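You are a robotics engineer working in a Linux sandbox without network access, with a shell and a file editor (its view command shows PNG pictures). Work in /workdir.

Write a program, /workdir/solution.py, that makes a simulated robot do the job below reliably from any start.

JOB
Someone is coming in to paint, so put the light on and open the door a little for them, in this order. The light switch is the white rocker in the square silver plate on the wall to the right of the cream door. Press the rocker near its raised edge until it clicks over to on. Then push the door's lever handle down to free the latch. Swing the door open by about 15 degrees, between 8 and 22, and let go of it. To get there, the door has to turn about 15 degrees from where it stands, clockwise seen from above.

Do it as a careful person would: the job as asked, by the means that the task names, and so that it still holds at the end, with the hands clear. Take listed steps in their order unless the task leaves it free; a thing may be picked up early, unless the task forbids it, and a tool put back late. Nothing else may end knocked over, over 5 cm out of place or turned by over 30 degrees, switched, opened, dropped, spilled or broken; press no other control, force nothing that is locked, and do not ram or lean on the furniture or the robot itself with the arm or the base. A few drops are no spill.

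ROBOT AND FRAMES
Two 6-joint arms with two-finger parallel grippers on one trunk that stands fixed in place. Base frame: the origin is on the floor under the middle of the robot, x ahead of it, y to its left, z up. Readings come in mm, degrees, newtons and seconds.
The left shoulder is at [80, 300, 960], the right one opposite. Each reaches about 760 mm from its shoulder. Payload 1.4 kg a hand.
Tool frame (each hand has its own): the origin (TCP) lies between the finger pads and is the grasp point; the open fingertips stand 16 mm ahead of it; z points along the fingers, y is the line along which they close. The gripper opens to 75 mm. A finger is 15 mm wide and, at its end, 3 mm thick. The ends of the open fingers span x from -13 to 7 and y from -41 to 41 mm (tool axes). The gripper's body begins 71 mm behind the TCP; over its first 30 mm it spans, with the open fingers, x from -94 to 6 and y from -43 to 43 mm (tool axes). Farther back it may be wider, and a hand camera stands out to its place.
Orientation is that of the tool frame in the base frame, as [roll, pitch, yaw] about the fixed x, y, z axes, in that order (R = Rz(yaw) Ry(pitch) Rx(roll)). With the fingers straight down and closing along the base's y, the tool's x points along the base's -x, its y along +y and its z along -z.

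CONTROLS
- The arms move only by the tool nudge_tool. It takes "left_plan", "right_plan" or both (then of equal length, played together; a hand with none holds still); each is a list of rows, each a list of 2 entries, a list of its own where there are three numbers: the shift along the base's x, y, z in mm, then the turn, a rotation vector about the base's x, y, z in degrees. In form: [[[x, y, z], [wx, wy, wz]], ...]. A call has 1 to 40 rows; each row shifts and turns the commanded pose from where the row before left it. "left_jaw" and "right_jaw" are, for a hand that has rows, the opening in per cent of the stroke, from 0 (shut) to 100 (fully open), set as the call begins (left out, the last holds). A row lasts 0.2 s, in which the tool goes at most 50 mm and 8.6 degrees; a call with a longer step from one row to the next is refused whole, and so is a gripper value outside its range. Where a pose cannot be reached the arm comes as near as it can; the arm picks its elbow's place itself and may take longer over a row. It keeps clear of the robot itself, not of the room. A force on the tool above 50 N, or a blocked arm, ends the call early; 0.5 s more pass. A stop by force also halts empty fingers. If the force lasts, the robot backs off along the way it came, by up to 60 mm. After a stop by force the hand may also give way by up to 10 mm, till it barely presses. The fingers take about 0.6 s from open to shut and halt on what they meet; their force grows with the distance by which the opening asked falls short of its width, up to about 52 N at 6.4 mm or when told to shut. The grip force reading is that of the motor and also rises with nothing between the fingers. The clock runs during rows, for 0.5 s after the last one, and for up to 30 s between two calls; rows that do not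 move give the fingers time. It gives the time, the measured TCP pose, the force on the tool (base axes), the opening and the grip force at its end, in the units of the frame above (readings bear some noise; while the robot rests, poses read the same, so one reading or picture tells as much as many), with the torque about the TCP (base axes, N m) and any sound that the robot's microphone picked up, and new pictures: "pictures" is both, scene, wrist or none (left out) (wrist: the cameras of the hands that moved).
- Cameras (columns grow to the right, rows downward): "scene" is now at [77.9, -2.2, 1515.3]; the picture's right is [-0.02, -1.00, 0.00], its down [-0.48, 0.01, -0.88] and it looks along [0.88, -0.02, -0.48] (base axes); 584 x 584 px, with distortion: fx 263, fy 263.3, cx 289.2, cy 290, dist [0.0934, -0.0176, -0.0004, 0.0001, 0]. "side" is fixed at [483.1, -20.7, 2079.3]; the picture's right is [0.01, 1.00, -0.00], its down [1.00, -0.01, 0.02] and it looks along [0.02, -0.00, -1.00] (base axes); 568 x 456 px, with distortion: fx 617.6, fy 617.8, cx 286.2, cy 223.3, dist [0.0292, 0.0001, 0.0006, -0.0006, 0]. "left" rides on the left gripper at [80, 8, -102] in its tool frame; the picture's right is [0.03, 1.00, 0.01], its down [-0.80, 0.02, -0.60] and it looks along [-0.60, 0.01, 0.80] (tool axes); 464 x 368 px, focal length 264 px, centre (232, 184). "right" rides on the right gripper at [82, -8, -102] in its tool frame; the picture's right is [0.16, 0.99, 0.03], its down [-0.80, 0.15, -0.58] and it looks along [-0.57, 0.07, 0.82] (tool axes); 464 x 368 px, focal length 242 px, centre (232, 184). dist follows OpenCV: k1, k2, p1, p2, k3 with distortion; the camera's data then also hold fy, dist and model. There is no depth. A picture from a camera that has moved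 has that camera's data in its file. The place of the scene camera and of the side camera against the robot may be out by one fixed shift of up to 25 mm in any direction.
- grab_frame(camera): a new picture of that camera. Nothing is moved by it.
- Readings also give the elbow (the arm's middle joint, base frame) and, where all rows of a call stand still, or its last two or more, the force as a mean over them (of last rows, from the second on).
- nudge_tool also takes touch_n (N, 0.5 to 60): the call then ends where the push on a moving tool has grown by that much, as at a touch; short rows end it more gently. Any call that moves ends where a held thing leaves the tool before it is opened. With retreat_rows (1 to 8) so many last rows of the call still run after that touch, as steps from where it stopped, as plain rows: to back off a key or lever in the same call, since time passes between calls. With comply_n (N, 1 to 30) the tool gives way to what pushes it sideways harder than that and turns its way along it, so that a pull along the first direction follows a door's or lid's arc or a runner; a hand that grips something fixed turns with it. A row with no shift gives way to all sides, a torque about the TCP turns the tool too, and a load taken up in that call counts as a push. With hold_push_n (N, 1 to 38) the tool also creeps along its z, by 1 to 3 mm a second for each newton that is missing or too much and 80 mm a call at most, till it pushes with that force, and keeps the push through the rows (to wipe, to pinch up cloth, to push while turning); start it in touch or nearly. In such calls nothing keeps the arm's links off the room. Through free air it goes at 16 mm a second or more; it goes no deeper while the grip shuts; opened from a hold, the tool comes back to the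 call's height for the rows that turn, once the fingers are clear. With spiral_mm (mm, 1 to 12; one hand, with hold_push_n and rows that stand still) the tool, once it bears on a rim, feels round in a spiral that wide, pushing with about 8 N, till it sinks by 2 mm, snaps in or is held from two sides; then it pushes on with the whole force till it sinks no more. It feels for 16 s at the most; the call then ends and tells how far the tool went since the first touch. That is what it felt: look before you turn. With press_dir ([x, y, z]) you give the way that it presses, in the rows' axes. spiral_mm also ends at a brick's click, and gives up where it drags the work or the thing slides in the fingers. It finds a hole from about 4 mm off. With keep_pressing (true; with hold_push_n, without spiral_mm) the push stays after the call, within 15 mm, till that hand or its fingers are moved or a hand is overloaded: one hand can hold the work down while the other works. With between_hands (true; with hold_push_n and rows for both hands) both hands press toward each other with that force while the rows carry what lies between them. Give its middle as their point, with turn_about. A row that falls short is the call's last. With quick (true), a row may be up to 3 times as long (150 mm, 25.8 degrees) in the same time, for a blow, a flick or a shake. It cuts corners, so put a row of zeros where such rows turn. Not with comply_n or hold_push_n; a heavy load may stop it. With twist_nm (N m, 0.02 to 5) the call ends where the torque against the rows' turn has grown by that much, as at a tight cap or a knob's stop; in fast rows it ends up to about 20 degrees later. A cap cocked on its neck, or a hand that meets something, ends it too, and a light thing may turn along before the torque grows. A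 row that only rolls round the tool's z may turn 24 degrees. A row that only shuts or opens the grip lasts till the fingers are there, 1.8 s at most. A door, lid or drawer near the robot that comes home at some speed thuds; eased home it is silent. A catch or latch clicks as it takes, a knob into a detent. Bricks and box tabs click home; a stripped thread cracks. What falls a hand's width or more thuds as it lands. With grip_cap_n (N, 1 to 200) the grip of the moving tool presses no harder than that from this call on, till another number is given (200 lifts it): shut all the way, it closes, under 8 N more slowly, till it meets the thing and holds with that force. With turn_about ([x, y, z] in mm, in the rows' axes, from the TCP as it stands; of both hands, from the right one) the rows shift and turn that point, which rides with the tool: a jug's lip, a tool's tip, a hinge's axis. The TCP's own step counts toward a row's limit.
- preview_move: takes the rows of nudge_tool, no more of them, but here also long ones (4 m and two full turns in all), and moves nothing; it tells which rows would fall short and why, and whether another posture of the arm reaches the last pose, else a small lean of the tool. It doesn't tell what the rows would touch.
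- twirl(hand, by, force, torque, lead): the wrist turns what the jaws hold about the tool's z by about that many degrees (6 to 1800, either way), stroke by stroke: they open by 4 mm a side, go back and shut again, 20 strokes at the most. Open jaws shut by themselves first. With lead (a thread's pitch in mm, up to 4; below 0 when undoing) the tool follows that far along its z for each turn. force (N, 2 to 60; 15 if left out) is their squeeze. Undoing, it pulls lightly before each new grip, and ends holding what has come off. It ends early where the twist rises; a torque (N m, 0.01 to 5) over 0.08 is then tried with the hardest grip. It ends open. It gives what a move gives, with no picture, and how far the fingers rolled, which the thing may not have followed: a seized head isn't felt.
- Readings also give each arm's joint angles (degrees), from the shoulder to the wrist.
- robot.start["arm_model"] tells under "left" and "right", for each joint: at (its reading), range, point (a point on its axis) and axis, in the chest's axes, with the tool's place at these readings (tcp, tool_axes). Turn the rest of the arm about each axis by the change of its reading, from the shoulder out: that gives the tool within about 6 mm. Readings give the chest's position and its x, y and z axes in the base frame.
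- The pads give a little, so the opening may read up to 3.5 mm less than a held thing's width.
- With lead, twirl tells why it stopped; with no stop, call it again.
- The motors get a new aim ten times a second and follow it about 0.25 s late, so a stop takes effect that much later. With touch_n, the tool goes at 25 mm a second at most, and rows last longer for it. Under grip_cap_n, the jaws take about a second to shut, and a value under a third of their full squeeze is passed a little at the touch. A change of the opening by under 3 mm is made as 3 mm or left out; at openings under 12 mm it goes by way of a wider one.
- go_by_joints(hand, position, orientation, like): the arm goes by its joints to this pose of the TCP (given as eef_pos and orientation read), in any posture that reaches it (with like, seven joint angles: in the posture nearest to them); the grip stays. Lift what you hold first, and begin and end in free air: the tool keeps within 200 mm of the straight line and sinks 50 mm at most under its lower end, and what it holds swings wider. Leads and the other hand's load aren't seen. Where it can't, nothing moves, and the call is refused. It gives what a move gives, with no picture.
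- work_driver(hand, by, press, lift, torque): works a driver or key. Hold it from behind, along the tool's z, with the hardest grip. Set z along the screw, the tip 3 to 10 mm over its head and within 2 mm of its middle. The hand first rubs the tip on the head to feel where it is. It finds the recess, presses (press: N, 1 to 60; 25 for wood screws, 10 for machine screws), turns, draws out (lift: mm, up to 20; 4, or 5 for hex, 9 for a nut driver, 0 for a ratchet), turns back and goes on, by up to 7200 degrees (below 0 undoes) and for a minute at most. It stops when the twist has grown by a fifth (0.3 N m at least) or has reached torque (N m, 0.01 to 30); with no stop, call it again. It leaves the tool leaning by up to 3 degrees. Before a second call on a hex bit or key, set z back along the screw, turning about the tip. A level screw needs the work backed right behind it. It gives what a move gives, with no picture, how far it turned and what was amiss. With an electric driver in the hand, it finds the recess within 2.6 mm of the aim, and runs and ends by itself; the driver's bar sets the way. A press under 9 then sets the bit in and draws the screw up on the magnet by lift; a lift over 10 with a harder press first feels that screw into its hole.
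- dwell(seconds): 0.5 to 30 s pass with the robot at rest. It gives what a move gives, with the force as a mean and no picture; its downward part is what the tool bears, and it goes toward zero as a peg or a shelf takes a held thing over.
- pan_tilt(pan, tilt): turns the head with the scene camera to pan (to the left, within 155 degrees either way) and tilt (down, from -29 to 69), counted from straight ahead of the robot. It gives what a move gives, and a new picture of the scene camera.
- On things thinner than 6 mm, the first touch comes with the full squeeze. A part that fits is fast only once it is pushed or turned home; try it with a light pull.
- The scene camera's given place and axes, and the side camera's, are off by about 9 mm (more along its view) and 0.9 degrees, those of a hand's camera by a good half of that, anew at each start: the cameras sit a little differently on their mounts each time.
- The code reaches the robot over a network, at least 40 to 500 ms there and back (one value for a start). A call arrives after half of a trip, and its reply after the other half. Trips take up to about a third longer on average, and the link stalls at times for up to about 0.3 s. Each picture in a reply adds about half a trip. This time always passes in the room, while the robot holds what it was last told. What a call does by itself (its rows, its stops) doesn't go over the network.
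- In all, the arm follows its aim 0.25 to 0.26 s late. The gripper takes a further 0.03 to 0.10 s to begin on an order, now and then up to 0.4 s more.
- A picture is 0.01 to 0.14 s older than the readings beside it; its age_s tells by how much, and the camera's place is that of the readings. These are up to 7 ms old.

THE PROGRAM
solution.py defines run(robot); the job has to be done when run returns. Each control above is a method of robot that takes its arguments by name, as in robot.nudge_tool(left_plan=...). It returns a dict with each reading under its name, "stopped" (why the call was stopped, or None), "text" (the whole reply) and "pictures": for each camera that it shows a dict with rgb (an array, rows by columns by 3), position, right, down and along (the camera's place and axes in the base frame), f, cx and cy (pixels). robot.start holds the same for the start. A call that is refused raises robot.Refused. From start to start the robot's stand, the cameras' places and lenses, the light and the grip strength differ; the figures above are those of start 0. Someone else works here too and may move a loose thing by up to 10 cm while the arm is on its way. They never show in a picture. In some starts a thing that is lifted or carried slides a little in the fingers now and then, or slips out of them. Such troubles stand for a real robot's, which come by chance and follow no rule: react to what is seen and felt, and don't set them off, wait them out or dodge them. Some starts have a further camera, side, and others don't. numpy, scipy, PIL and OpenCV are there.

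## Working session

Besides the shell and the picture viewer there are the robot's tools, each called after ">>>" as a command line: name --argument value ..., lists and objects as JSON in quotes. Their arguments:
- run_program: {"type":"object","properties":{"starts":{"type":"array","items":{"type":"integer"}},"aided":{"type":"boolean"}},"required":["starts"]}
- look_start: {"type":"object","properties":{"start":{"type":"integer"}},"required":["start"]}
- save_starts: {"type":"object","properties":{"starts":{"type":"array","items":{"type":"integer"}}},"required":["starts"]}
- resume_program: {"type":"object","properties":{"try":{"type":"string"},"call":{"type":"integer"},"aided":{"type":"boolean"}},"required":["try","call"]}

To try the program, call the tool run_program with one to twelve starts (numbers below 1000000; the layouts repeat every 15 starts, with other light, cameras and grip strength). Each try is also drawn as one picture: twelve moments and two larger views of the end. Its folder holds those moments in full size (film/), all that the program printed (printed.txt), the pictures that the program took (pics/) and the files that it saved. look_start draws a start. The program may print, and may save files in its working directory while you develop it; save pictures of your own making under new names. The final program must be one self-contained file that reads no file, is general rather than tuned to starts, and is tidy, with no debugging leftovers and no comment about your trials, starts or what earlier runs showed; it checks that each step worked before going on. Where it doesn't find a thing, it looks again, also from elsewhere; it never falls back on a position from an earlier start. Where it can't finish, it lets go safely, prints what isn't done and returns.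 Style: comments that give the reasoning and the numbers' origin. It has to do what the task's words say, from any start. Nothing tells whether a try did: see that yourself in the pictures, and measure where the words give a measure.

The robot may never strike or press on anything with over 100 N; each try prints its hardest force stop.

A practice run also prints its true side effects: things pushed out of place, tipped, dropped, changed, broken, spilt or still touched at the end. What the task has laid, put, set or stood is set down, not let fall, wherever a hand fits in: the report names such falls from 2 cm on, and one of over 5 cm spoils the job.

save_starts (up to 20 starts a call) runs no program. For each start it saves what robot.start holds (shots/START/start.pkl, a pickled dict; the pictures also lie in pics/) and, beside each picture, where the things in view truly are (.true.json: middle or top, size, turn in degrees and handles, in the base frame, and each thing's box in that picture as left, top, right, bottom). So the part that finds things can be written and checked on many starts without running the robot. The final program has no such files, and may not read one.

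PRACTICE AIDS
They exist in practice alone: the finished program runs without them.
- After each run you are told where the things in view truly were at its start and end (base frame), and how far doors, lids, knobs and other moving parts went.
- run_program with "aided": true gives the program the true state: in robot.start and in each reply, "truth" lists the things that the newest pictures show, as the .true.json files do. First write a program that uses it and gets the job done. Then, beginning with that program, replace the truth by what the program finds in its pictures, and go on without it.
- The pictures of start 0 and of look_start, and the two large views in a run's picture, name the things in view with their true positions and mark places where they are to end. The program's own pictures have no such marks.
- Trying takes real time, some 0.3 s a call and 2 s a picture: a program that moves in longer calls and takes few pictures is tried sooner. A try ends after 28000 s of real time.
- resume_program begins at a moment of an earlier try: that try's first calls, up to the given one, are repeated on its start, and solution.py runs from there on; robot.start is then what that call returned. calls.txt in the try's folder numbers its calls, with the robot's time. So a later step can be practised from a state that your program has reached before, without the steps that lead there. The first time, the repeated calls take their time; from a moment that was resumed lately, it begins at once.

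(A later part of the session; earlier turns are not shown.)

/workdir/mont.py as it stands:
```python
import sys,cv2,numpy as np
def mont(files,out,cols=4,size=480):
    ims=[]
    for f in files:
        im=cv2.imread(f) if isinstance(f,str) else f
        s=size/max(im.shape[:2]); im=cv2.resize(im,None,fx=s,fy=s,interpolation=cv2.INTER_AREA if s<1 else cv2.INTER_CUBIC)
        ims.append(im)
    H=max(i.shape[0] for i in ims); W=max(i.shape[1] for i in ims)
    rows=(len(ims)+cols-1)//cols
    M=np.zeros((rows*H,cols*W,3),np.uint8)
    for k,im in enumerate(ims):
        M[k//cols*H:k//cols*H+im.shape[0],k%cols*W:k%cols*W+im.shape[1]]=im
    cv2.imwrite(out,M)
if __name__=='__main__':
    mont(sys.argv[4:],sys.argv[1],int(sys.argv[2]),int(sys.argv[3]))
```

>>> run_program --starts '[0]' --aided true

```text
start 0: the program ran to its end; ended at 77 s after 29 calls; force stops 0; side effects: none; picture: runs/003_start0/film.png
truly, at the start (base frame, mm): light switch rocker middle [722.0, -224.0, 1196.0], turned to -7.0 degrees (shut -7.0, open 7.0); door lever middle [766.0, 237.0, 1024.0], turned to -0.0 degrees (shut 0.0, open 40.0); door middle [769.0, 525.0, 1002.0], turned to 0.0 degrees (shut 0.0, open 100.0)
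truly, at the end (base frame, mm): light switch rocker middle [722.0, -224.0, 1196.0], turned to 7.0 degrees (shut -7.0, open 7.0); door lever middle [592.0, 255.0, 1024.0], turned to -0.0 degrees (shut 0.0, open 40.0); door middle [669.0, 533.0, 1002.0], turned to 14.7 degrees (shut 0.0, open 100.0)
truly, parts that move: light switch rocker turns from -7 (shut) to 7 (open) degrees: -7 at the start, -7 to 7 on the way, 7 at the end; door lever turns from 0 (shut) to 40 (open) degrees: -0 at the start, -0 to 40 on the way, -0 at the end; door turns from 0 (shut) to 100 (open) degrees: 0 at the start, 0 to 15.9 on the way, 14.7 at the end
 935.2] err [ 86.3  57.9 126. ] [  5.1 -24.8   8.6] F [2.2, 7.3, 15.5] w 11.3 52.5 None {'left_mean force': [4.01, 8.1, 15.77], 'right_mean force': [3.59, 0.36, -0.7], "left joints allow a turn about the tool's z of": [60.0, -180.0]}
  angle 54.84508442402932 roll [-42.4   3.6  -0.4] [ -7.5 -42.6 -55.1] [7.0, 40.0, 0.8] [1.6, 50.9, 0.0, 60.8, 13.8, 62.2, -58.6]
pull1 t 44.7 p [704.  237.2 934.5] err [ 87.9  55.3 122.3] [  4.6 -25.    8.3] F [3.3, 7.0, 16.3] w 11.3 52.1 None {'left_mean force': [3.58, 8.12, 15.64], 'right_mean force': [3.45, 0.13, -0.92], "left joints allow a turn about the tool's z of": [60.0, -180.0]}
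[7.0, 40.0, 1.8]
pull2 t 46.6 p [693.5 238.1 934.1] err [ 89.3  53.  118.9] [  4.6 -24.9   8. ] F [3.7, 8.1, 15.4] w 11.3 52.3 None {'left_mean force': [4.17, 7.21, 15.11], 'right_mean force': [3.99, 0.65, -0.81], "left joints allow a turn about the tool's z of": [50.0, -180.0]}
[7.0, 40.0, 2.8]
pull4 t 48.9 p [667.1 241.2 933. ] err [ 86.1  49.2 111.8] [  4.3 -24.7   7. ] F [2.4, 9.1, 14.9] w 11.3 51.7 None {'left_mean force': [3.75, 7.81, 15.03], 'right_mean force': [3.66, 0.57, -0.67], "left joints allow a turn about the tool's z of": [50.0, -180.0]}
[7.0, 40.0, 5.3]
swing4 t 55.7 p [673.3 279.4 982. ] err [-4.1 -5.  -8.3] [-1.1  1.8 -2.2] F [-6.6, 2.1, -0.8] w 11.4 51.7 None {'left_mean force': [-6.08, 2.6, -0.03], 'right_mean force': [3.88, 0.34, -0.91], "left joints allow a turn about the tool's z of": [20.0, -210.0], 'heard': 'thud'}
[7.0, -0.0, 5.3]
swing9 t 58.3 p [622.7 289.6 980.4] err [ 0.  -5.6 -9.9] [-1.1  1.3 -1.4] F [4.6, -0.2, -0.2] w 11.4 52.6 None {'left_mean force': [5.96, 0.25, 0.13], 'right_mean force': [3.77, 0.08, -0.68], "left joints allow a turn about the tool's z of": [20.0, -220.0]}
[7.0, -0.0, 10.0]
swing15 t 61.5 p [558.3 307.1 980.3] err [ -0.2  -7.2 -10. ] [-1.4  2.  -0.9] F [4.3, 0.3, -1.4] w 11.4 52.0 None {'left_mean force': [5.58, 0.49, -1.03], 'right_mean force': [3.5, 0.17, -0.56], "left joints allow a turn about the tool's z of": [10.0, -230.0]}
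[7.0, -0.0, 15.9]
open t 63.8 p [558.4 310.7 983.4] err [-0.1 -3.6 -6.9] [-0.6  1.6  0. ] F [4.1, -0.1, 0.2] w 60.0 0.0 None {'left_mean force': [3.86, 0.0, -0.36], 'right_mean force': [3.59, 0.26, -0.9], "left joints allow a turn about the tool's z of": [10.0, -230.0]}
back t 65.9 p [ 513.   326.9 1036.8] err [ 4.5 -2.8 -0.1] [ 0.1 -0.1  0.3] F [3.2, -0.6, 0.2] w 60.0 0.0 None {"left joints allow a turn about the tool's z of": [10.0, -230.0]}
[7.0, -0.0, 14.7]
```

```bash
cd /workdir; sed -E "s/\{'left_mean force': (\[[^]]*\]), 'right_mean force': (\[[^]]*\]), \"[^]]*\]/L\1 R\2/" runs/003_start0/printed.txt | grep -v '^left_\|^right_\|^chest' | cut -c1-220 | head -42; P=runs/003_start0/pics; ls $P | grep png | tr '\n' ' '; python3 - <<'E'
import pickle
from mont import mont
L=pickle.load(open('runs/003_start0/log.pkl','rb'))
D=dict(L); st=[r for t,r in L if t=='step']
ims=[st[-3]['pictures']['right'],st[-1]['pictures']['right'],D['after']['pictures']['right'],D['after']['pictures']['scene']]+[D[k]['pictures']['left'] for k in['lv0','grip','down9','pull2','swing15','open','back']]+[D['back']['pictures']['scene']]
mont([c['rgb'][...,::-1] for c in ims],'pics/a.png',4,464)
E
```

```text
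sw200 t 3.5 p [ 533.7 -224.5 1155.3] err [-0.3 -0.5  5.3] [ 0.3 -0.3  0.4] F [-0.3, -1.8, 0.4] w 0.0 40.3 None {"right joints allow a turn about the tool's z of": [110.0, -110.0]}
sw60 t 5.5 p [ 692.3 -224.7 1153.5] err [-1.7  0.9  3.5] [ 0.2 -0.2 -0. ] F [-7.0, -1.1, -2.5] w 0.0 40.2 None {"right joints allow a turn about the tool's z of": [110.0, -110.0]}
sw35 t 6.6 p [ 702.7 -226.4 1148.4] err [-3.   0.2  1.9] [ 0.2 -0.1 -0. ] F [-5.4, -0.3, -2.7] w 0.0 40.1 None {"right joints allow a turn about the tool's z of": [110.0, -110.0]}
step t 8.1 p [ 706.3 -226.4 1149.6] err [-3.4  0.2  3.1] [ 0.3 -0.4 -0. ] F [-5.3, -1.1, -2.0] w 0.0 40.7 None L[-0.08, 0.22, 0.0] R[-7.67, -0.84, -2.37]}
[-7.0, -0.0, 0.0]
step t 9.6 p [ 710.9 -225.8 1150.5] err [-2.8  0.9  4. ] [ 0.2 -0.4 -0. ] F [-6.9, 0.2, -1.6] w 0.0 39.7 None L[0.17, 0.07, 0.09] R[-9.87, -0.89, -3.67]}
[-7.0, -0.0, 0.0]
step t 11.1 p [ 715.2 -225.4 1150.4] err [-2.5  1.3  3.9] [ 0.2 -0.4 -0. ] F [-7.6, -0.8, -2.2] w 0.0 40.1 None L[0.2, -0.11, 0.47] R[-8.86, -0.81, -3.15]}
[-7.0, -0.0, 0.0]
step t 12.6 p [ 718.3 -224.7 1150.2] err [-3.4  2.1  3.7] [ 0.2 -0.2 -0. ] F [-8.6, -1.3, -2.8] w 0.0 39.9 None L[0.34, -0.05, 0.3] R[-10.76, -0.98, -3.94]}
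[-5.7, -0.0, 0.0]
step t 14.1 p [ 723.1 -225.2 1149.6] err [-2.6  1.6  3.1] [ 0.2 -0.3 -0. ] F [-6.0, -1.5, -2.5] w 0.0 40.0 None L[0.11, -0.1, 0.15] R[-9.7, -0.91, -3.32], 'heard': 'click'}
[7.0, -0.0, 0.0]
clock: 14.1
right joints allow a turn about the tool's z of: [110.0, -110.0]
head pan, tilt: [-1.0, 28.8]
heard: click
after t 15.6 p [ 674.3 -227.6 1146.6] err [ 0.3 -2.2 -3.4] [0.2 0.4 0.2] F [1.7, -0.5, 0.9] w 0.0 39.9 None {"right joints allow a turn about the tool's z of": [110.0, -110.0]}
away t 18.2 p [ 485.3 -225.2  998. ] err [ 1.3 -1.7 -2. ] [0.1 0.5 0.3] F [3.9, 1.5, -1.1] w 0.0 40.2 None {"right joints allow a turn about the tool's z of": [110.0, -110.0]}
lv150 t 22.3 p [ 612.4  284.4 1079.4] err [ 0.9 -1.4 -7.7] [0.3 1.  0.3] F [0.0, -0.5, -1.0] w 49.0 0.0 None {"left joints allow a turn about the tool's z of": [20.0, -210.0]}
lv40 t 24.1 p [ 692.4  279.5 1017.9] err [-4.4 -1.9  0.1] [0.2 0.5 0.4] F [-6.8, 0.1, -1.9] w 49.0 0.1 None {"left joints allow a turn about the tool's z of": [20.0, -70.0]}
lv0 t 25.8 p [ 719.   280.2 1005.7] err [-13.3  -1.6  13.1] [0.3 1.6 0.7] F [-21.2, 0.2, 0.7] w 48.6 0.0 None {"left joints allow a turn about the tool's z of": [20.0, -20.0]}
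grip t 28.1 p [721.8 279.3 990.3] err [-10.5  -2.5  -2.3] [0.3 2.6 0.7] F [1.2, -2.1, 4.2] w 11.5 51.9 None L[-3.05, -1.2, 3.08] R[3.83, 0.26, -0.89]}
down3 t 30.7 p [721.6 278.2 986.6] err [11.1  1.1 33.7] [ 2.4 -5.5  0. ] F [0.0, 0.2, 3.2] w 11.5 52.0 None L[2.63, -0.4, 4.14] R[3.82, 0.31, -1.31]}
  angle 2.6122585495048396 roll [-1.9 -0.1 -0.1] [-0.2 -1.1 -3.7] [7.0, 1.4, 0.1] [6.1, 53.2, 0.0, 44.1, 34.1, 91.7, -88.0]
down6 t 33.0 p [720.7 276.  980.3] err [24.1  3.1 61.4] [  2.  -10.5   0.4] F [-1.1, -0.3, 5.5] w 11.5 51.5 None L[-3.02, 0.12, 5.02] R[4.2, 0.28, -0.92]}
  angle 7.230621788350068 roll [-5.5  0.4 -0. ] [ -1.1  -3.3 -10. ] [7.0, 5.0, 0.1] [5.6, 53.1, 0.0, 45.1, 33.5, 89.0, -85.5]
down9 t 35.3 p [719.9 270.6 971.3] err [40.   6.5 86.7] [  1.8 -15.3   1.4] F [-2.8, -0.4, 7.8] w 11.5 51.9 None L[-4.17, 0.4, 7.76] R[3.65, 0.42, -0.89]}
  angle 14.514849820016376 roll [-11.3   1.    0.3] [ -1.9  -8.7 -19. ] [7.0, 10.8, 0.1] [5.0, 52.9, 0.0, 46.7, 32.0, 84.9, -81.4]
down12 t 37.8 p [720.1 262.  958. ] err [ 59.2  15.2 106.6] [  1.6 -20.3   3.5] F [7.5, 1.0, 12.2] w 11.5 51.6 None L[6.56, 0.59, 12.19] R[3.53, 0.46, -0.86]}
  angle 26.566675513551626 roll [-20.3   1.1   0.6] [ -1.7 -17.3 -32.3] [7.0, 19.4, 0.1] [4.0, 52.1, 0.0, 51.1, 26.8, 78.5, -75.0]
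down15 t 40.3 p [715.6 248.8 944. ] err [ 72.7  35.9 119.8] [  3.3 -22.7   5.4] F [4.3, 3.8, 14.9] w 11.4 52.2 None L[3.91, 4.77, 14.81] R[3.47, 0.19, -0.69]}
  angle 42.170539093203246 roll [-32.7   2.8  -0.3] [ -6.2 -30.5 -46.3] [7.0, 30.8, 0.6] [2.5, 51.0, 0.0, 56.6, 20.6, 68.6, -66.5]
down18 t 42.8 p [714.3 236.7 935.2] err [ 86.3  57.9 126. ] [  5.1 -24.8   8.6] F [2.2, 7.3, 15.5] w 11.3 52.5 None L[4.01, 8.1, 15.77] R[3.59, 0.36, -0.7]}
  angle 54.84508442402932 roll [-42.4   3.6  -0.4] [ -7.5 -42.6 -55.1] [7.0, 40.0, 0.8] [1.6, 50.9, 0.0, 60.8, 13.8, 62.2, -58.6]
pull1 t 44.7 p [704.  237.2 934.5] err [ 87.9  55.3 122.3] [  4.6 -25.    8.3] F [3.3, 7.0, 16.3] w 11.3 52.1 None L[3.58, 8.12, 15.64] R[3.45, 0.13, -0.92]}
[7.0, 40.0, 1.8]
pull2 t 46.6 p [693.5 238.1 934.1] err [ 89.3  53.  118.9] [  4.6 -24.9   8. ] F [3.7, 8.1, 15.4] w 11.3 52.3 None L[4.17, 7.21, 15.11] R[3.99, 0.65, -0.81]}
[7.0, 40.0, 2.8]
pull4 t 48.9 p [667.1 241.2 933. ] err [ 86.1  49.2 111.8] [  4.3 -24.7   7. ] F [2.4, 9.1, 14.9] w 11.3 51.7 None L[3.75, 7.81, 15.03] R[3.66, 0.57, -0.67]}
[7.0, 40.0, 5.3]
swing4 t 55.7 p [673.3 279.4 982. ] err [-4.1 -5.  -8.3] [-1.1  1.8 -2.2] F [-6.6, 2.1, -0.8] w 11.4 51.7 None L[-6.08, 2.6, -0.03] R[3.88, 0.34, -0.91], 'heard': 'thud'}
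000_left.png 000_right.png 000_scene.png 000_side.png 004_right.png 005_right.png 006_right.png 007_right.png 009_right.png 010_right.png 011_right.png 011_scene.png 015_left.png 016_left.png 017_left.png 017_scene.png 018_left.png 019_left.png 020_left.png 022_left.png 023_left.png 024_left.png 026_left.png 027_left.png 028_left.png 030_left.png 032_left.png 033_left.png 035_left.png 036_left.png 036_scene.png 
```

View /workdir/pics/a.png

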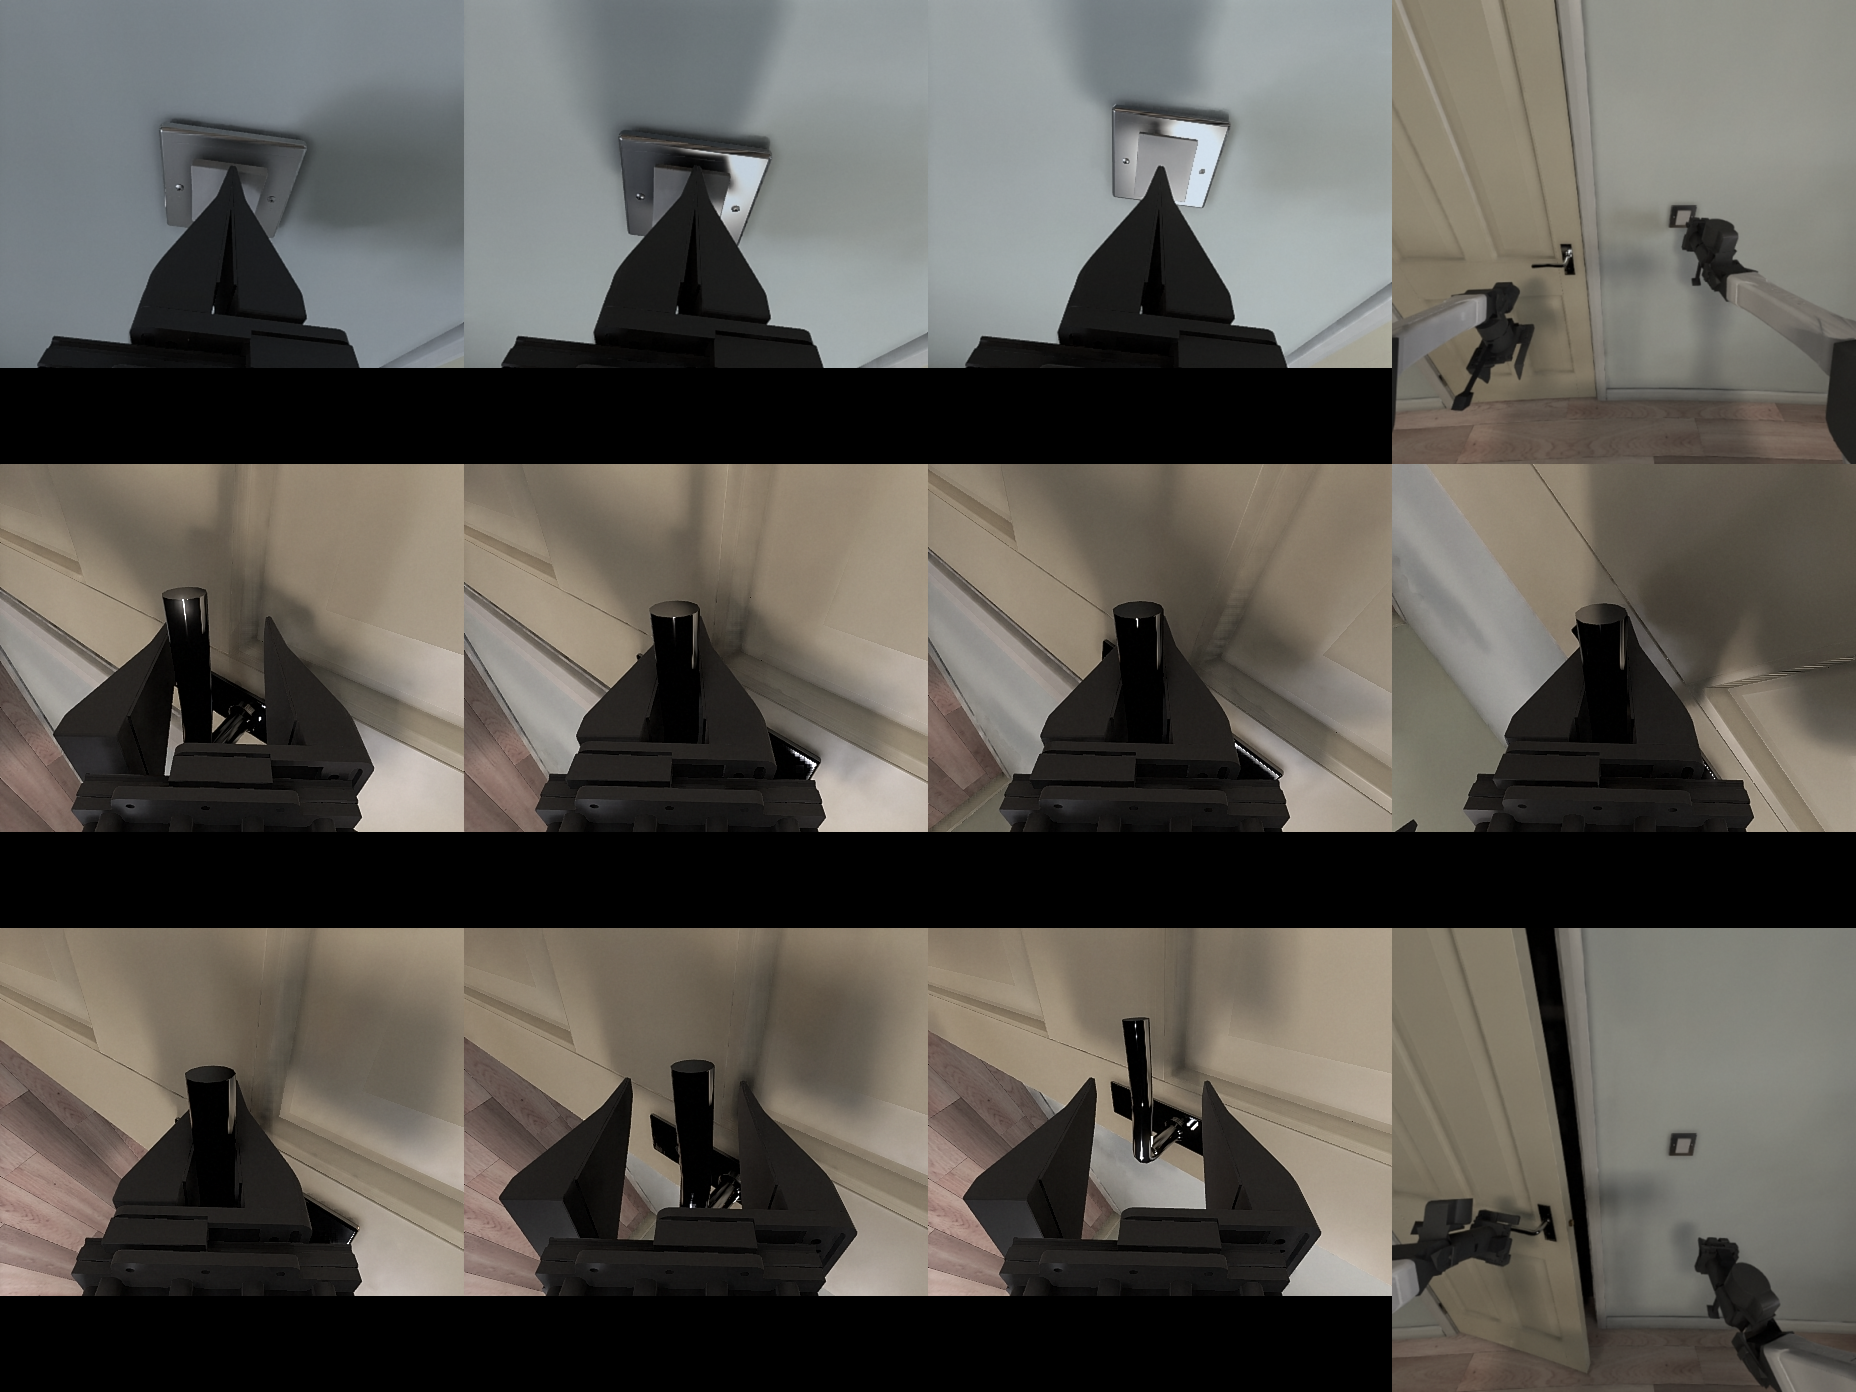

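```bash
mkdir -p /workdir/src; cd /workdir; cat > src/a_geom.py <<'E'
import cv2
import numpy as np
from scipy import ndimage
from scipy.optimize import least_squares
from scipy.spatial.transform import Rotation

UP = np.array([0.0, 0.0, 1.0])


class NotDone(Exception):
    """A step has failed and trying again has not helped."""


# ---------------------------------------------------------------- geometry

def unit(v):
    v = np.asarray(v, float)
    return v / np.linalg.norm(v, axis=-1, keepdims=True)


def turn(rotvec):
    """Rotation matrix of a rotation vector in degrees."""
    return Rotation.from_rotvec(rotvec, degrees=True).as_matrix()


def rotvec_of(matrix):
    return Rotation.from_matrix(matrix).as_rotvec(degrees=True)


class Pose:
    """A place p and axes R (columns). Things on the wall have x into it, y to the left, z up."""

    def __init__(self, p, R):
        self.p, self.R = np.array(p, float), np.array(R, float)

    def out(self, local):
        return np.asarray(local, float) @ self.R.T + self.p

    def into(self, points):
        return (np.asarray(points, float) - self.p) @ self.R

    def shifted(self, by):
        return Pose(self.p + by, self.R)

    def swung(self, centre, rotvec):
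        Q = turn(rotvec)
        return Pose(centre + Q @ (self.p - centre), Q @ self.R)

    def varied(self, x):
        return Pose(self.p + x[:3], turn(x[3:6]) @ self.R)


class View:
    """One picture with its camera."""

    def __init__(self, picture):
        self.rgb = np.asarray(picture["rgb"], np.uint8)
        self.grey = self.rgb.astype(np.float32).mean(axis=2)
        self.pose = Pose(picture["position"],
                         np.column_stack([picture[k] for k in ("right", "down", "along")]))
        self.focal = np.array([picture["f"], picture.get("fy", picture["f"])], float)
        self.centre = np.array([picture["cx"], picture["cy"]], float)
        self.dist = np.array(picture.get("dist", np.zeros(5)), float)

    def project(self, points):
        """Pixels of points; what lies behind the camera or far beside the picture goes to -1000."""
        c = self.pose.into(points)
        depth = np.maximum(c[..., 2], 1e-3)
        x, y = c[..., 0] / depth, c[..., 1] / depth
        r2 = x * x + y * y
        k1, k2, p1, p2, k3 = self.dist
        radial = 1 + r2 * (k1 + r2 * (k2 + r2 * k3))
        bent = np.stack([x * radial + 2 * p1 * x * y + p2 * (r2 + 2 * x * x),
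                         y * radial + p1 * (r2 + 2 * y * y) + 2 * p2 * x * y], axis=-1)
        return np.where(r2[..., None] < 4, bent * self.focal + self.centre, -1000.0)

    def rays(self, pixels):
        flat = (np.asarray(pixels, float).reshape(-1, 1, 2) - self.centre) / self.focal
        xy = cv2.undistortPoints(flat, np.eye(3), self.dist)[:, 0]
        return unit(np.column_stack([xy, np.ones(len(xy))]) @ self.pose.R.T)


def sample(image, pixels):
    pixels = np.asarray(pixels, np.float32)
    return cv2.remap(image, pixels[..., 0], pixels[..., 1], cv2.INTER_LINEAR,
                     borderMode=cv2.BORDER_REPLICATE)
E
cat > src/b_switch.py <<'E'


# ---------------------------------------------------------------- seeing the switch

# A standard wall plate is 86 mm square. The rocker's measures are its proportions to the plate.
PLATE = 86.0
ROCKER_WIDE, ROCKER_HIGH, ROCKER_PROUD = 44.0, 56.0, 9.0
SIDE_POINTS = 12


def switch_edges(tilt):
    """Points along the four sides of the plate and of the rocker, and each side's direction.

    The origin is the middle of the plate's face; a tilt above 0 raises the rocker's lower edge.
    """
    points, directions = [], []
    faces = [(PLATE, PLATE, Pose([0, 0, 0], np.eye(3))),
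             (ROCKER_WIDE, ROCKER_HIGH, Pose([-ROCKER_PROUD, 0, 0], turn([0, tilt, 0])))]
    for wide, high, face in faces:
        corners = face.out([[0, y * wide / 2, z * high / 2]
                            for y, z in ((-1, -1), (1, -1), (1, 1), (-1, 1))])
        for a, b in zip(corners, np.roll(corners, -1, axis=0)):
            points.append(a + np.linspace(0.1, 0.9, SIDE_POINTS)[:, None] * (b - a))
            directions.append(np.tile(unit(b - a), (SIDE_POINTS, 1)))
    return np.vstack(points), np.vstack(directions)


def log_colours(view, blur):
    """In logarithms an edge is as strong in a dim picture as in a bright one."""
    return cv2.GaussianBlur(np.log(view.rgb.astype(np.float32) + 10), (0, 0), blur)


def rectangle_score(image, wide, high):
    """At each pixel, the summed log strength of four sides round it: one missing side spoils it."""
    total = 0
    for axis, apart, box in ((1, wide, (1, int(0.8 * high))), (0, high, (int(0.8 * wide), 1))):
        slope = np.abs(np.gradient(image, axis=axis))
        slope = np.maximum(slope - np.abs(np.gradient(image, axis=1 - axis)), 0)
        side = cv2.blur(slope / (slope + 0.05), box)
        for sign in (-1, 1):
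            total = total + np.log(np.roll(side, sign * round(apart / 2), axis) + 0.02)
    return total


def switch_candidates(view, wall, span, distances, rolls):
    """Poses of the likeliest nested rectangles, from the picture laid flat on trial walls."""
    pixel = 2.0
    grid = np.mgrid[0:1, -span:span:pixel, -span:span:pixel][:, 0].T
    image = log_colours(view, 0.8).mean(axis=2)
    found = []
    for roll in rolls:
        R = wall.R @ turn([roll, 0, 0])
        sight = wall.p - view.pose.p
        for distance in distances:
            points = Pose(view.pose.p + sight * distance / (sight @ R[:, 0]), R).out(grid)
            plate = sample(image, view.project(points))
            rocker = sample(image, view.project(points - ROCKER_PROUD * R[:, 0]))
            score = (rectangle_score(plate, PLATE / pixel, PLATE / pixel)
                     + rectangle_score(rocker, ROCKER_WIDE / pixel, ROCKER_HIGH / pixel))
            best = np.unravel_index(score.argmax(), score.shape)
            found.append((score[best], Pose(points[best], R)))
    return [pose for _, pose in sorted(found, key=lambda f: -f[0])[:5]]


def fit_switch(view, guess, leeway):
    """Draw the switch's outline onto the picture's edges; leeway: degrees its axes may be off.

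    Gives the share of the outline that lies on an edge, the pose and the rocker's tilt.
    """
    image = log_colours(view, 0.7)
    x = np.zeros(7)
    for reach in (4.0, 3.0, 2.0, 1.5, 1.5):
        points, directions = switch_edges(x[6])
        pose = guess.varied(x)
        at = view.project(pose.out(points))
        across = unit(view.project(pose.out(points + directions)) - at + 1e-9)[:, ::-1] * [1, -1]
        offsets = np.arange(-2 * reach, 2 * reach + 0.1, 0.25)
        profiles = sample(image, at[:, None] + offsets[:, None] * across[:, None])
        slope = 4 * np.abs(ndimage.gaussian_filter1d(profiles, 2, axis=1, order=1)).mean(axis=2)
        peaks = slope * (slope == ndimage.maximum_filter1d(slope, 5, axis=1))
        pick = (np.sqrt(peaks) * np.exp(-0.5 * (offsets / reach) ** 2)).argmax(axis=1)
        strength = peaks[np.arange(len(pick)), pick]
        weight = strength ** 2 / (strength ** 2 + 0.015 ** 2)
        edges = at + offsets[pick, None] * across

        def misses(x):
            drawn = view.project(guess.varied(x).out(switch_edges(x[6])[0]))
            return ((drawn - edges) * across).sum(axis=1)

        x = least_squares(lambda x: np.r_[weight * misses(x), 0.5 * x[3:6] / leeway, x[6] / 30],
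                          x, loss="soft_l1", f_scale=0.5).x
    return np.mean(weight * (np.abs(misses(x)) < 1)), guess.varied(x), x[6]
E
cat > vis.py <<'E'
import glob,pickle,json,time
for f in sorted(glob.glob('/workdir/src/[a-d]_*.py')): exec(open(f).read())
from mont import mont
np.set_printoptions(precision=1,suppress=True,linewidth=200)
def crop(view,uvs,size=300,margin=1.5,gain=1.3):
    uv=np.vstack(uvs); c=(uv.max(0)+uv.min(0))/2; h=max(np.ptp(uv,axis=0).max()*margin/2,10); s=size/2/h
    M=np.array([[s,0,size/2-s*c[0]],[0,s,size/2-s*c[1]]])
    im=cv2.warpAffine(view.rgb[...,::-1].copy(),M,(size,size),flags=cv2.INTER_CUBIC); im=cv2.convertScaleAbs(im,alpha=gain)
    for u,col in zip(uvs,[(0,0,255),(0,255,0),(255,0,0)]):
        for p in u: cv2.circle(im,tuple(np.round(M@np.r_[p,1]).astype(int)),1,col,-1)
    return im
def label(im,t): cv2.putText(im,str(t),(3,14),0,.45,(0,255,255),1); return im
E
cat > t1.py <<'E'
from vis import *
ims=[]
for i in range(20):
    s=pickle.load(open(f'shots/{i}/start.pkl','rb')); v=View(s['pictures']['scene'])
    t=json.load(open(f'shots/{i}/pics/000_scene.true.json'))['things']
    t0=time.time()
    c=switch_candidates(v,Pose([700,-100,1200],np.eye(3)),450,np.geomspace(450,900,13),[0])
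    fits=[fit_switch(v,g,4) for g in c]; q,p,tilt=max(fits,key=lambda f:f[0])
    print(i,round(q,2),p.p-t[0]['centre'],rotvec_of(p.R),round(tilt,1),np.array([f[1].p[0] for f in fits]),round(time.time()-t0,1))
    ims.append(label(crop(v,[v.project(p.out(switch_edges(tilt)[0]))],200),i))
for d in ['002','003']:
  for tag,r in pickle.load(open(f'runs/{d}_start0/log.pkl','rb'))[1:]:
    if 'right' not in r['pictures']: continue
    v=View(r['pictures']['right']); w=Pose([740,-224,1180],np.eye(3)); D=740-v.pose.p[0]
    t0=time.time()
    c=switch_candidates(v,w,150,D*np.geomspace(.75,1.33,11),[-6,0,6])
    fits=[fit_switch(v,g,6) for g in c]; q,p,tilt=max(fits,key=lambda f:f[0])
    print(tag,round(q,2),p.p,rotvec_of(p.R),round(tilt,1),np.array([f[1].p[0] for f in fits]),round(time.time()-t0,1))
    ims.append(label(crop(v,[v.project(p.out(switch_edges(tilt)[0]))],200),tag))
mont(ims,'pics/a.png',8,200)
E
python3 t1.py
```

```text
0 1.0 [28.7 -4.1  2.8] [ 0.9  1.6 -0.2] 7.0 [751.7 750.7 751.2 751.7 751. ] 0.9
1 0.93 [-23.5  30.8  29.9] [-0.2 -2.6 -0.5] 1.5 [635.5 636.9 637.1 636.6 636.5] 0.8
2 0.95 [37.1  5.3  4.2] [-0.8  0.7 -1.8] 9.2 [734.9 734.1 737.5 734.4 733.8] 0.8
3 1.0 [ 6.3 -9.7  6.9] [0.  2.7 1.4] 12.4 [724.1 725.  727.1 724.3 725.4] 0.9
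4 0.99 [ 48.  -33.2 -11.4] [-0.8  0.6 -7.3] 11.4 [733.9 732.6 732.  647.1 650.9] 0.9
5 0.99 [ 21.9  36.5 -13.3] [0.1 0.9 8.2] 9.5 [760.9 759.7 760.9 792.5 762.1] 0.9
6 0.88 [ -4.  -19.4 -11.3] [ 1.2 -0.9 -1.2] 4.5 [647.  646.8 645.5 643.1 591.5] 0.9
7 0.98 [ 34.4 -23.3  -3.5] [ 1.3  2.8 -5.5] 11.5 [661.3 692.4 693.1 659.6 693.6] 1.1
8 0.94 [ 16.3 -31.8   7.2] [0.  1.8 1.6] 10.2 [683.8 685.7 683.7 691.3 613.5] 1.0
9 0.95 [ 66.9 -19.1 -33.5] [-0.2  2.7 -0. ] 12.0 [757.9 758.9 758.2 757.4 759. ] 1.1
10 0.97 [-18.6  -3.9  21.6] [-0.8 -0.9 -2.5] 2.2 [660.5 659.4 660.1 659.  660.4] 0.8
11 0.96 [ 35.  -28.8   6.2] [-0.5  0.7 -7.5] 14.5 [724.1 724.  720.7 723.4 621.7] 1.1
12 0.97 [ 21.3 -34.6   0.5] [-0.3  0.8 -5.7] 10.3 [677.1 677.4 649.3 677.3 645.7] 0.8
13 0.99 [ 18.8   2.6 -15.2] [-1.6  1.1 -7.2] 15.8 [713.5 713.8 687.9 714.8 688.1] 1.0
14 0.96 [ 57.3  -3.5 -35.7] [ 0.1  0.9 -9.8] 16.3 [706.  709.5 673.2 709.3 612.1] 1.1
15 0.99 [ 29.    3.  -15.7] [-0.4  1.  -4.1] 14.9 [751.  749.9 750.2 749.6 750.2] 1.1
16 0.79 [-10.6   5.2  20.9] [-0.2 -3.3 -0.7] 4.4 [649.4 659.8 619.  659.8 635.7] 0.9
17 0.99 [39.8  0.5 -1.6] [ 0.6 -0.  -3.3] 14.0 [736.7 736.8 739.3 733.  738.7] 1.0
18 0.98 [45.8 -2.2 -9.3] [-0.7  0.8  1.7] 14.9 [764.4 763.8 763.9 761.9 763.9] 1.2
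19 0.96 [21.4 21.3 10.6] [ 1.8  1.  -1.9] 10.2 [717.4 716.5 705.9 720.2 705.4] 1.1
sw200 0.97 [ 744.4 -219.5 1151.9] [-2.6  3.1  1.4] 7.1 [744.3 744.4 744.4 727.1 727.2] 0.6
sw120 0.86 [ 741.3 -225.6 1158. ] [-2.6  2.9  2.1] 1.7 [741.3 741.3 741.3 741.3 741.3] 0.5
sw60 0.95 [ 744.3 -224.9 1164.4] [-2.3  3.4  1.7] 7.2 [743.7 743.9 744.3 741.6 742.1] 0.5
sw35 0.92 [ 743.4 -225.6 1164.6] [-2.2  1.2  1.3] 4.3 [741.8 743.4 743.5 743.4 738.8] 0.5
step 0.91 [ 743.  -225.7 1165.1] [-2.   1.1  0.8] 4.7 [741.6 741.8 743.  743.1 739.7] 0.5
step 0.9 [ 743.4 -225.8 1165.6] [-2.2  1.6  1.2] 4.1 [741.9 741.9 743.5 743.4 737.4] 0.5
step 0.91 [ 743.3 -226.2 1165.8] [-2.1  1.3  0.9] 4.1 [741.7 741.8 743.4 741.7 743.3] 0.4
step 0.87 [ 743.3 -226.1 1166. ] [-2.1  1.4  0.9] 4.3 [741.7 741.5 743.3 743.3 735.6] 0.5
step 0.86 [ 743.1 -226.3 1166.4] [-2.2  1.2  1. ] 4.5 [741.8 741.7 743.1 743.1 741.8] 0.4
step 0.86 [ 743.1 -226.3 1166.9] [-2.2  1.3  1.2] 4.4 [741.7 741.9 743.1 743.1 741.2] 0.5
step 0.82 [ 743.  -226.2 1167.4] [-2.   1.3  0.8] 4.3 [741.6 741.6 743.  743.  735.9] 0.5
step 0.78 [ 743.  -226.3 1167.7] [-2.1  1.3  0.7] 4.3 [741.7 741.7 743.  743.  736.7] 0.5
after 0.92 [ 743.4 -221.8 1163.5] [-2.6  1.1  2.5] 4.1 [741.4 741.6 743.2 743.4 739.5] 0.5
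sw35 0.77 [ 745.1 -225.  1166.1] [-1.8  0.5  1.3] 3.2 [745.1 744.1 744.1 745.1 744.5] 0.5
step 0.77 [ 745.1 -225.2 1165.8] [-1.9  2.4  0.4] 3.4 [744.4 745.1 785.1 745.  744.7] 0.5
step 0.74 [ 745.  -225.2 1166.2] [-2.   2.3  0.6] 2.7 [744.9 745.  745.  738.8 742.8] 0.5
step 0.71 [ 744.1 -225.6 1162.2] [-2.2  4.8  0.4] 2.5 [743.8 744.1 745.4 744.1 765.9] 0.5
step 0.74 [ 745.4 -225.3 1167. ] [-2.2  1.2  1.1] 2.7 [744.8 740.4 745.4 744.8 769.4] 0.5
step 0.72 [ 747.  -225.7 1168.2] [-1.8  2.6 -1.2] -6.2 [747.  746.  746.7 747.1 745.7] 0.5
after 0.78 [ 745.9 -221.8 1166.7] [-1.5  5.1 -1.2] -14.6 [746.2 745.4 745.4 745.4 745.9] 0.4
```

View /workdir/pics/a.png

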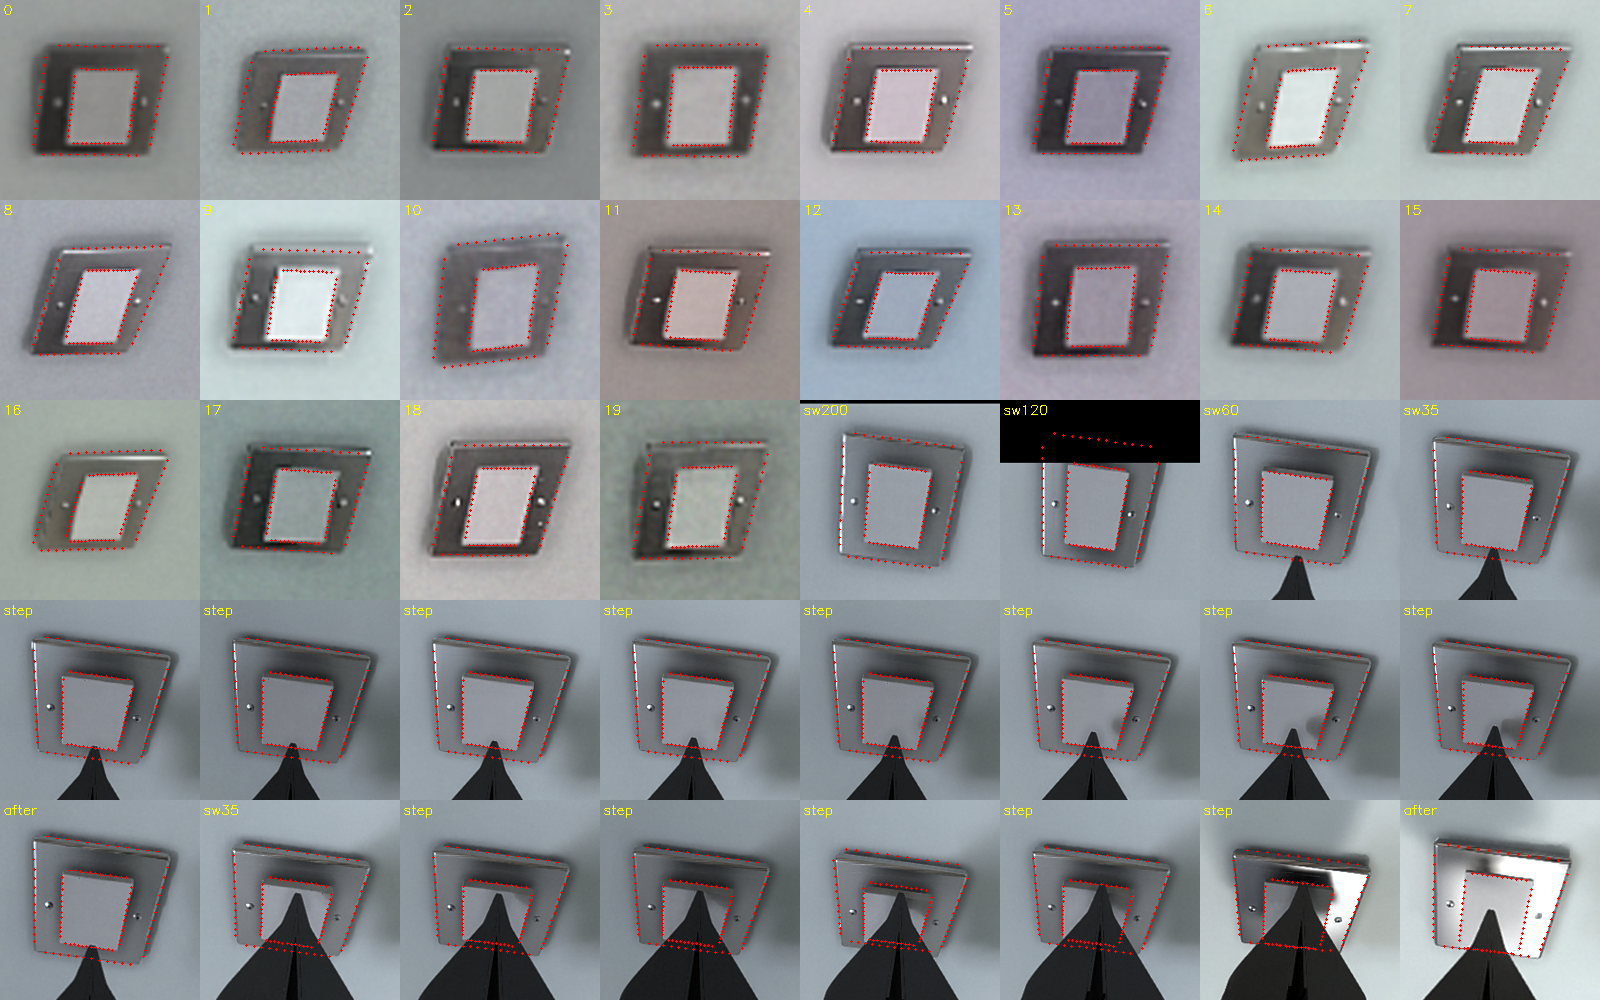

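```bash
cd /workdir; cat > t2.py <<'E'
from vis import *
def tips(view,tool,width):
    seen=[]
    for side in(-1,1):
        tip,root=view.project(tool.out([[7,side*(width/2+1.5),16],[0,side*(width/2+4),-15]]))
        yy,xx=np.indices(view.grey.shape); near=np.hypot(xx-tip[0],yy-tip[1])<45
        g=cv2.GaussianBlur(view.grey,(0,0),.8)
        dark=(g<(np.percentile(g[near],3)+np.percentile(g[near],60))/2)&near
        dark=ndimage.binary_opening(dark,np.ones((3,3)))
        lab,n=ndimage.label(dark); big=lab==1+np.argmax(np.bincount(lab.ravel())[1:])
        px=np.c_[xx[big],yy[big]]; reach=px@unit(tip-root)
        seen.append(px[reach>reach.max()-2].mean(0))
    return np.array(seen)
ims=[];E=[]
for i in range(20):
    s=pickle.load(open(f'shots/{i}/start.pkl','rb'))
    for h in['left','right']:
        v=View(s['pictures'][h]); tool=Pose(s[h+'_eef_pos'],Rotation.from_euler('xyz',s[h+'_orientation'],degrees=True).as_matrix())
        w=s[h+'_grip_width']; px=tips(v,tool,w)
        M=np.array([[7,-w/2-1.5,16],[7,w/2+1.5,16]])
        o=least_squares(lambda d:(v.project(tool.out(M+d))-px).ravel(),np.zeros(3))
        print(i,h,tool.into(v.pose.p),o.x,o.fun); E.append(o.x)
        ims.append(crop(v,[px,v.project(tool.out(M))],200))
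print(np.mean(E,0),np.std(E,0))
mont(ims,'pics/a.png',8,200)
for i in range(20):
    s=pickle.load(open(f'shots/{i}/start.pkl','rb')); v=View(s['pictures']['scene'])
    t=json.load(open(f'shots/{i}/pics/000_scene.true.json'))['things']
    d=np.array(t[2]['pivot'])-t[1]['pivot']; d0=np.array(t[1]['pivot'])-t[0]['pivot']
    true=np.degrees(np.arctan2(-d[0],d[1]))-.3
    seg=cv2.createLineSegmentDetector().detect(np.clip(v.grey*130/v.grey.mean(),0,255).astype(np.uint8))[0][:,0]
    a,b=v.rays(seg[:,:2]),v.rays(seg[:,2:]); nrm=np.cross(a,b); L=np.linalg.norm(nrm,axis=1)
    yaw=np.degrees(np.arctan(nrm[:,1]/nrm[:,0])); dip=np.degrees(np.arctan2(-(a+b)[:,2],(a+b)[:,0]))
    k=(abs(yaw)<20)&(dip>30)&(dip<82)&(L>.05)
    votes=np.exp(-.5*((yaw[k,None]-yaw[k])/1.)**2)*L[k]; row=votes[votes.sum(1).argmax()]
    print(i,round(true,1),round(row@yaw[k]/row.sum()-true,1),round(row.sum(),2),round(L[k].sum(),2))
E
python3 t2.py
```

```text
0 left [  78.6    7.5 -101.2] [-3.   4.8 19.3] [-0.2  6.8  0.2 -6.9]
0 right [  81.7   -7.4 -102.2] [ 6.7  0.1 -5.8] [-0.1  0.5  0.1 -0.5]
1 left [  75.7    8.2 -100.1] [-2.2 -1.8 -1.6] [ 0.  0. -0. -0.]
1 right [  75.8   -7.8 -101.1] [-1.2 -0.1 -7.9] [ 0.1 -0.4 -0.1  0.4]
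2 left [  84.7   11.6 -103.1] [-3.8  1.6 -1. ] [-0.  -0.4  0.   0.4]
2 right [  81.2   -7.7 -100.8] [ 2.9  2.7 -5.8] [ 0.  -0.7 -0.   0.7]
3 left [  80.5   10.6 -104.8] [-0.7  3.8  1.9] [-0.  -0.5  0.   0.5]
3 right [  81.8   -3.4 -102.1] [-3.1 -0.9 -5.8] [ 0.   0.6 -0.  -0.6]
4 left [  76.9    4.4 -101.8] [ 3.2 -0.3 -9.5] [ 0.1  1.5 -0.1 -1.4]
4 right [  80.5  -10.1 -105.2] [-10.1   2.4   2.4] [ 0.   0.2 -0.  -0.2]
5 left [  78.6   13.4 -103.6] [ 0.1  1.2 -0.7] [-0.  -0.4  0.   0.4]
5 right [  79.5   -3.  -106.3] [-2.9  2.8 25.8] [  0.1  23.4  -0.1 -23.3]
6 left [  81.4    7.2 -105.8] [-3.5 -0.2 -4.2] [ 0.   0.4 -0.  -0.4]
6 right [  74.6  -10.1 -100.2] [-4.7  3.1 -3.2] [ 0.  -0.1 -0.   0.1]
7 left [  83.4    5.3 -102.5] [ 1.6  3.  -2.7] [ 0.8  7.9 -0.8 -7.7]
7 right [  83.5   -6.7 -103.3] [-9.9 -0.4  2.1] [ 0.  0. -0. -0.]
8 left [  77.3   10.5 -105.5] [-4.1 -2.8 -4. ] [-0.  -0.5  0.   0.5]
8 right [  82.1  -13.4 -105.6] [-1.4 -4.9 -7.7] [-0.   0.9  0.  -1. ]
9 left [  81.4    3.2 -103.8] [-2.6 -1.1  1.9] [-0.1 -0.8  0.1  0.8]
9 right [  76.8  -13.3 -102.1] [-8.5 -1.3  7. ] [-0.   0.5  0.  -0.5]
10 left [  85.3    2.9 -103. ] [-14.1  -2.8   9.4] [ 0.  -0.1 -0.   0.1]
10 right [  79.4  -13.3 -101.4] [-2.6 -5.   3.7] [ 0.  -1.1 -0.   1.1]
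11 left [  81.9   12.  -102.4] [-1.7 -0.4 -2.9] [-0.  -0.2  0.   0.2]
11 right [  83.5  -10.3 -104.8] [-0.1  2.   1.2] [ 0.1 -0.3 -0.1  0.3]
12 left [  75.8   10.3 -103.3] [-3.2 -7.  -4.3] [ 0.3  2.5 -0.3 -2.4]
12 right [  77.7   -7.8 -101.6] [-7.9 -1.   0.3] [ 0.1 -0.5 -0.1  0.5]
13 left [  79.5    7.5 -104.9] [ 2.4 -2.2 -8.5] [ 0.  -0.4 -0.   0.4]
13 right [  80.2   -6.  -105.6] [-8.5  2.9  7.1] [ 0.  -0.1 -0.   0.1]
14 left [  84.3    8.4 -103.8] [ 1.4  3.7 -1.3] [-0.  -0.1  0.   0.1]
14 right [  77.    -3.6 -103.1] [  1.8  -2.9 -11.2] [-0.   0.1  0.  -0.1]
15 left [  77.4    8.7 -103. ] [-4.3  9.9 15.8] [  4.4  24.2  -4.4 -23.8]
15 right [  81.8  -13.8 -104.6] [-0.   3.5 -1.8] [-0.1  0.5  0.1 -0.5]
16 left [  79.6    3.4 -101.9] [-4.7 -2.5  8.5] [ 0.1  0.7 -0.1 -0.7]
16 right [  78.7  -11.6 -101.8] [-2.2  1.6  0.8] [-0.1  0.4  0.1 -0.4]
17 left [  77.7   -0.4 -100.7] [ 1.  -2.   5.9] [-0. -0.  0.  0.]
17 right [  81.5  -13.7 -101.7] [ 2.6 -0.1  0.1] [-0.   0.3  0.  -0.4]
18 left [  81.6    0.2 -102.1] [-2.9 -3.9  3.9] [-0.  -0.2  0.   0.2]
18 right [  80.4   -1.5 -104.9] [-4.5  4.1 -1.5] [-0.   1.3  0.  -1.4]
19 left [  81.     2.1 -105.3] [-2.6  1.  -7.2] [-0.1 -0.5  0.1  0.5]
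19 right [ 77.8  -4.9 -99.8] [-0.7  0.5 -1.4] [-0.   0.1  0.  -0.1]
[-2.4  0.3  0.4] [4.1 3.1 7.5]
0 -0.6 0.2 3.1 4.13
1 -2.2 -0.0 3.59 4.73
2 1.1 0.4 2.88 3.78
3 4.7 -0.3 3.41 4.41
4 -2.8 -0.1 4.47 5.37
5 5.2 1.0 3.12 4.38
6 1.1 -1.7 3.76 5.76
7 -2.4 0.3 3.93 6.09
8 4.2 -0.7 3.68 6.1
9 5.6 -0.4 3.5 5.34
10 -3.8 -0.5 3.48 5.67
11 -2.5 0.3 2.08 2.64
12 -3.0 -0.3 3.37 4.64
13 -2.9 0.1 3.09 4.01
14 -3.2 -0.6 3.3 4.26
15 -0.6 0.6 2.62 3.13
16 -2.2 -0.1 3.62 5.89
17 1.1 -0.9 2.87 3.66
18 4.7 -0.0 3.2 5.64
19 -2.8 0.9 3.22 5.98
```

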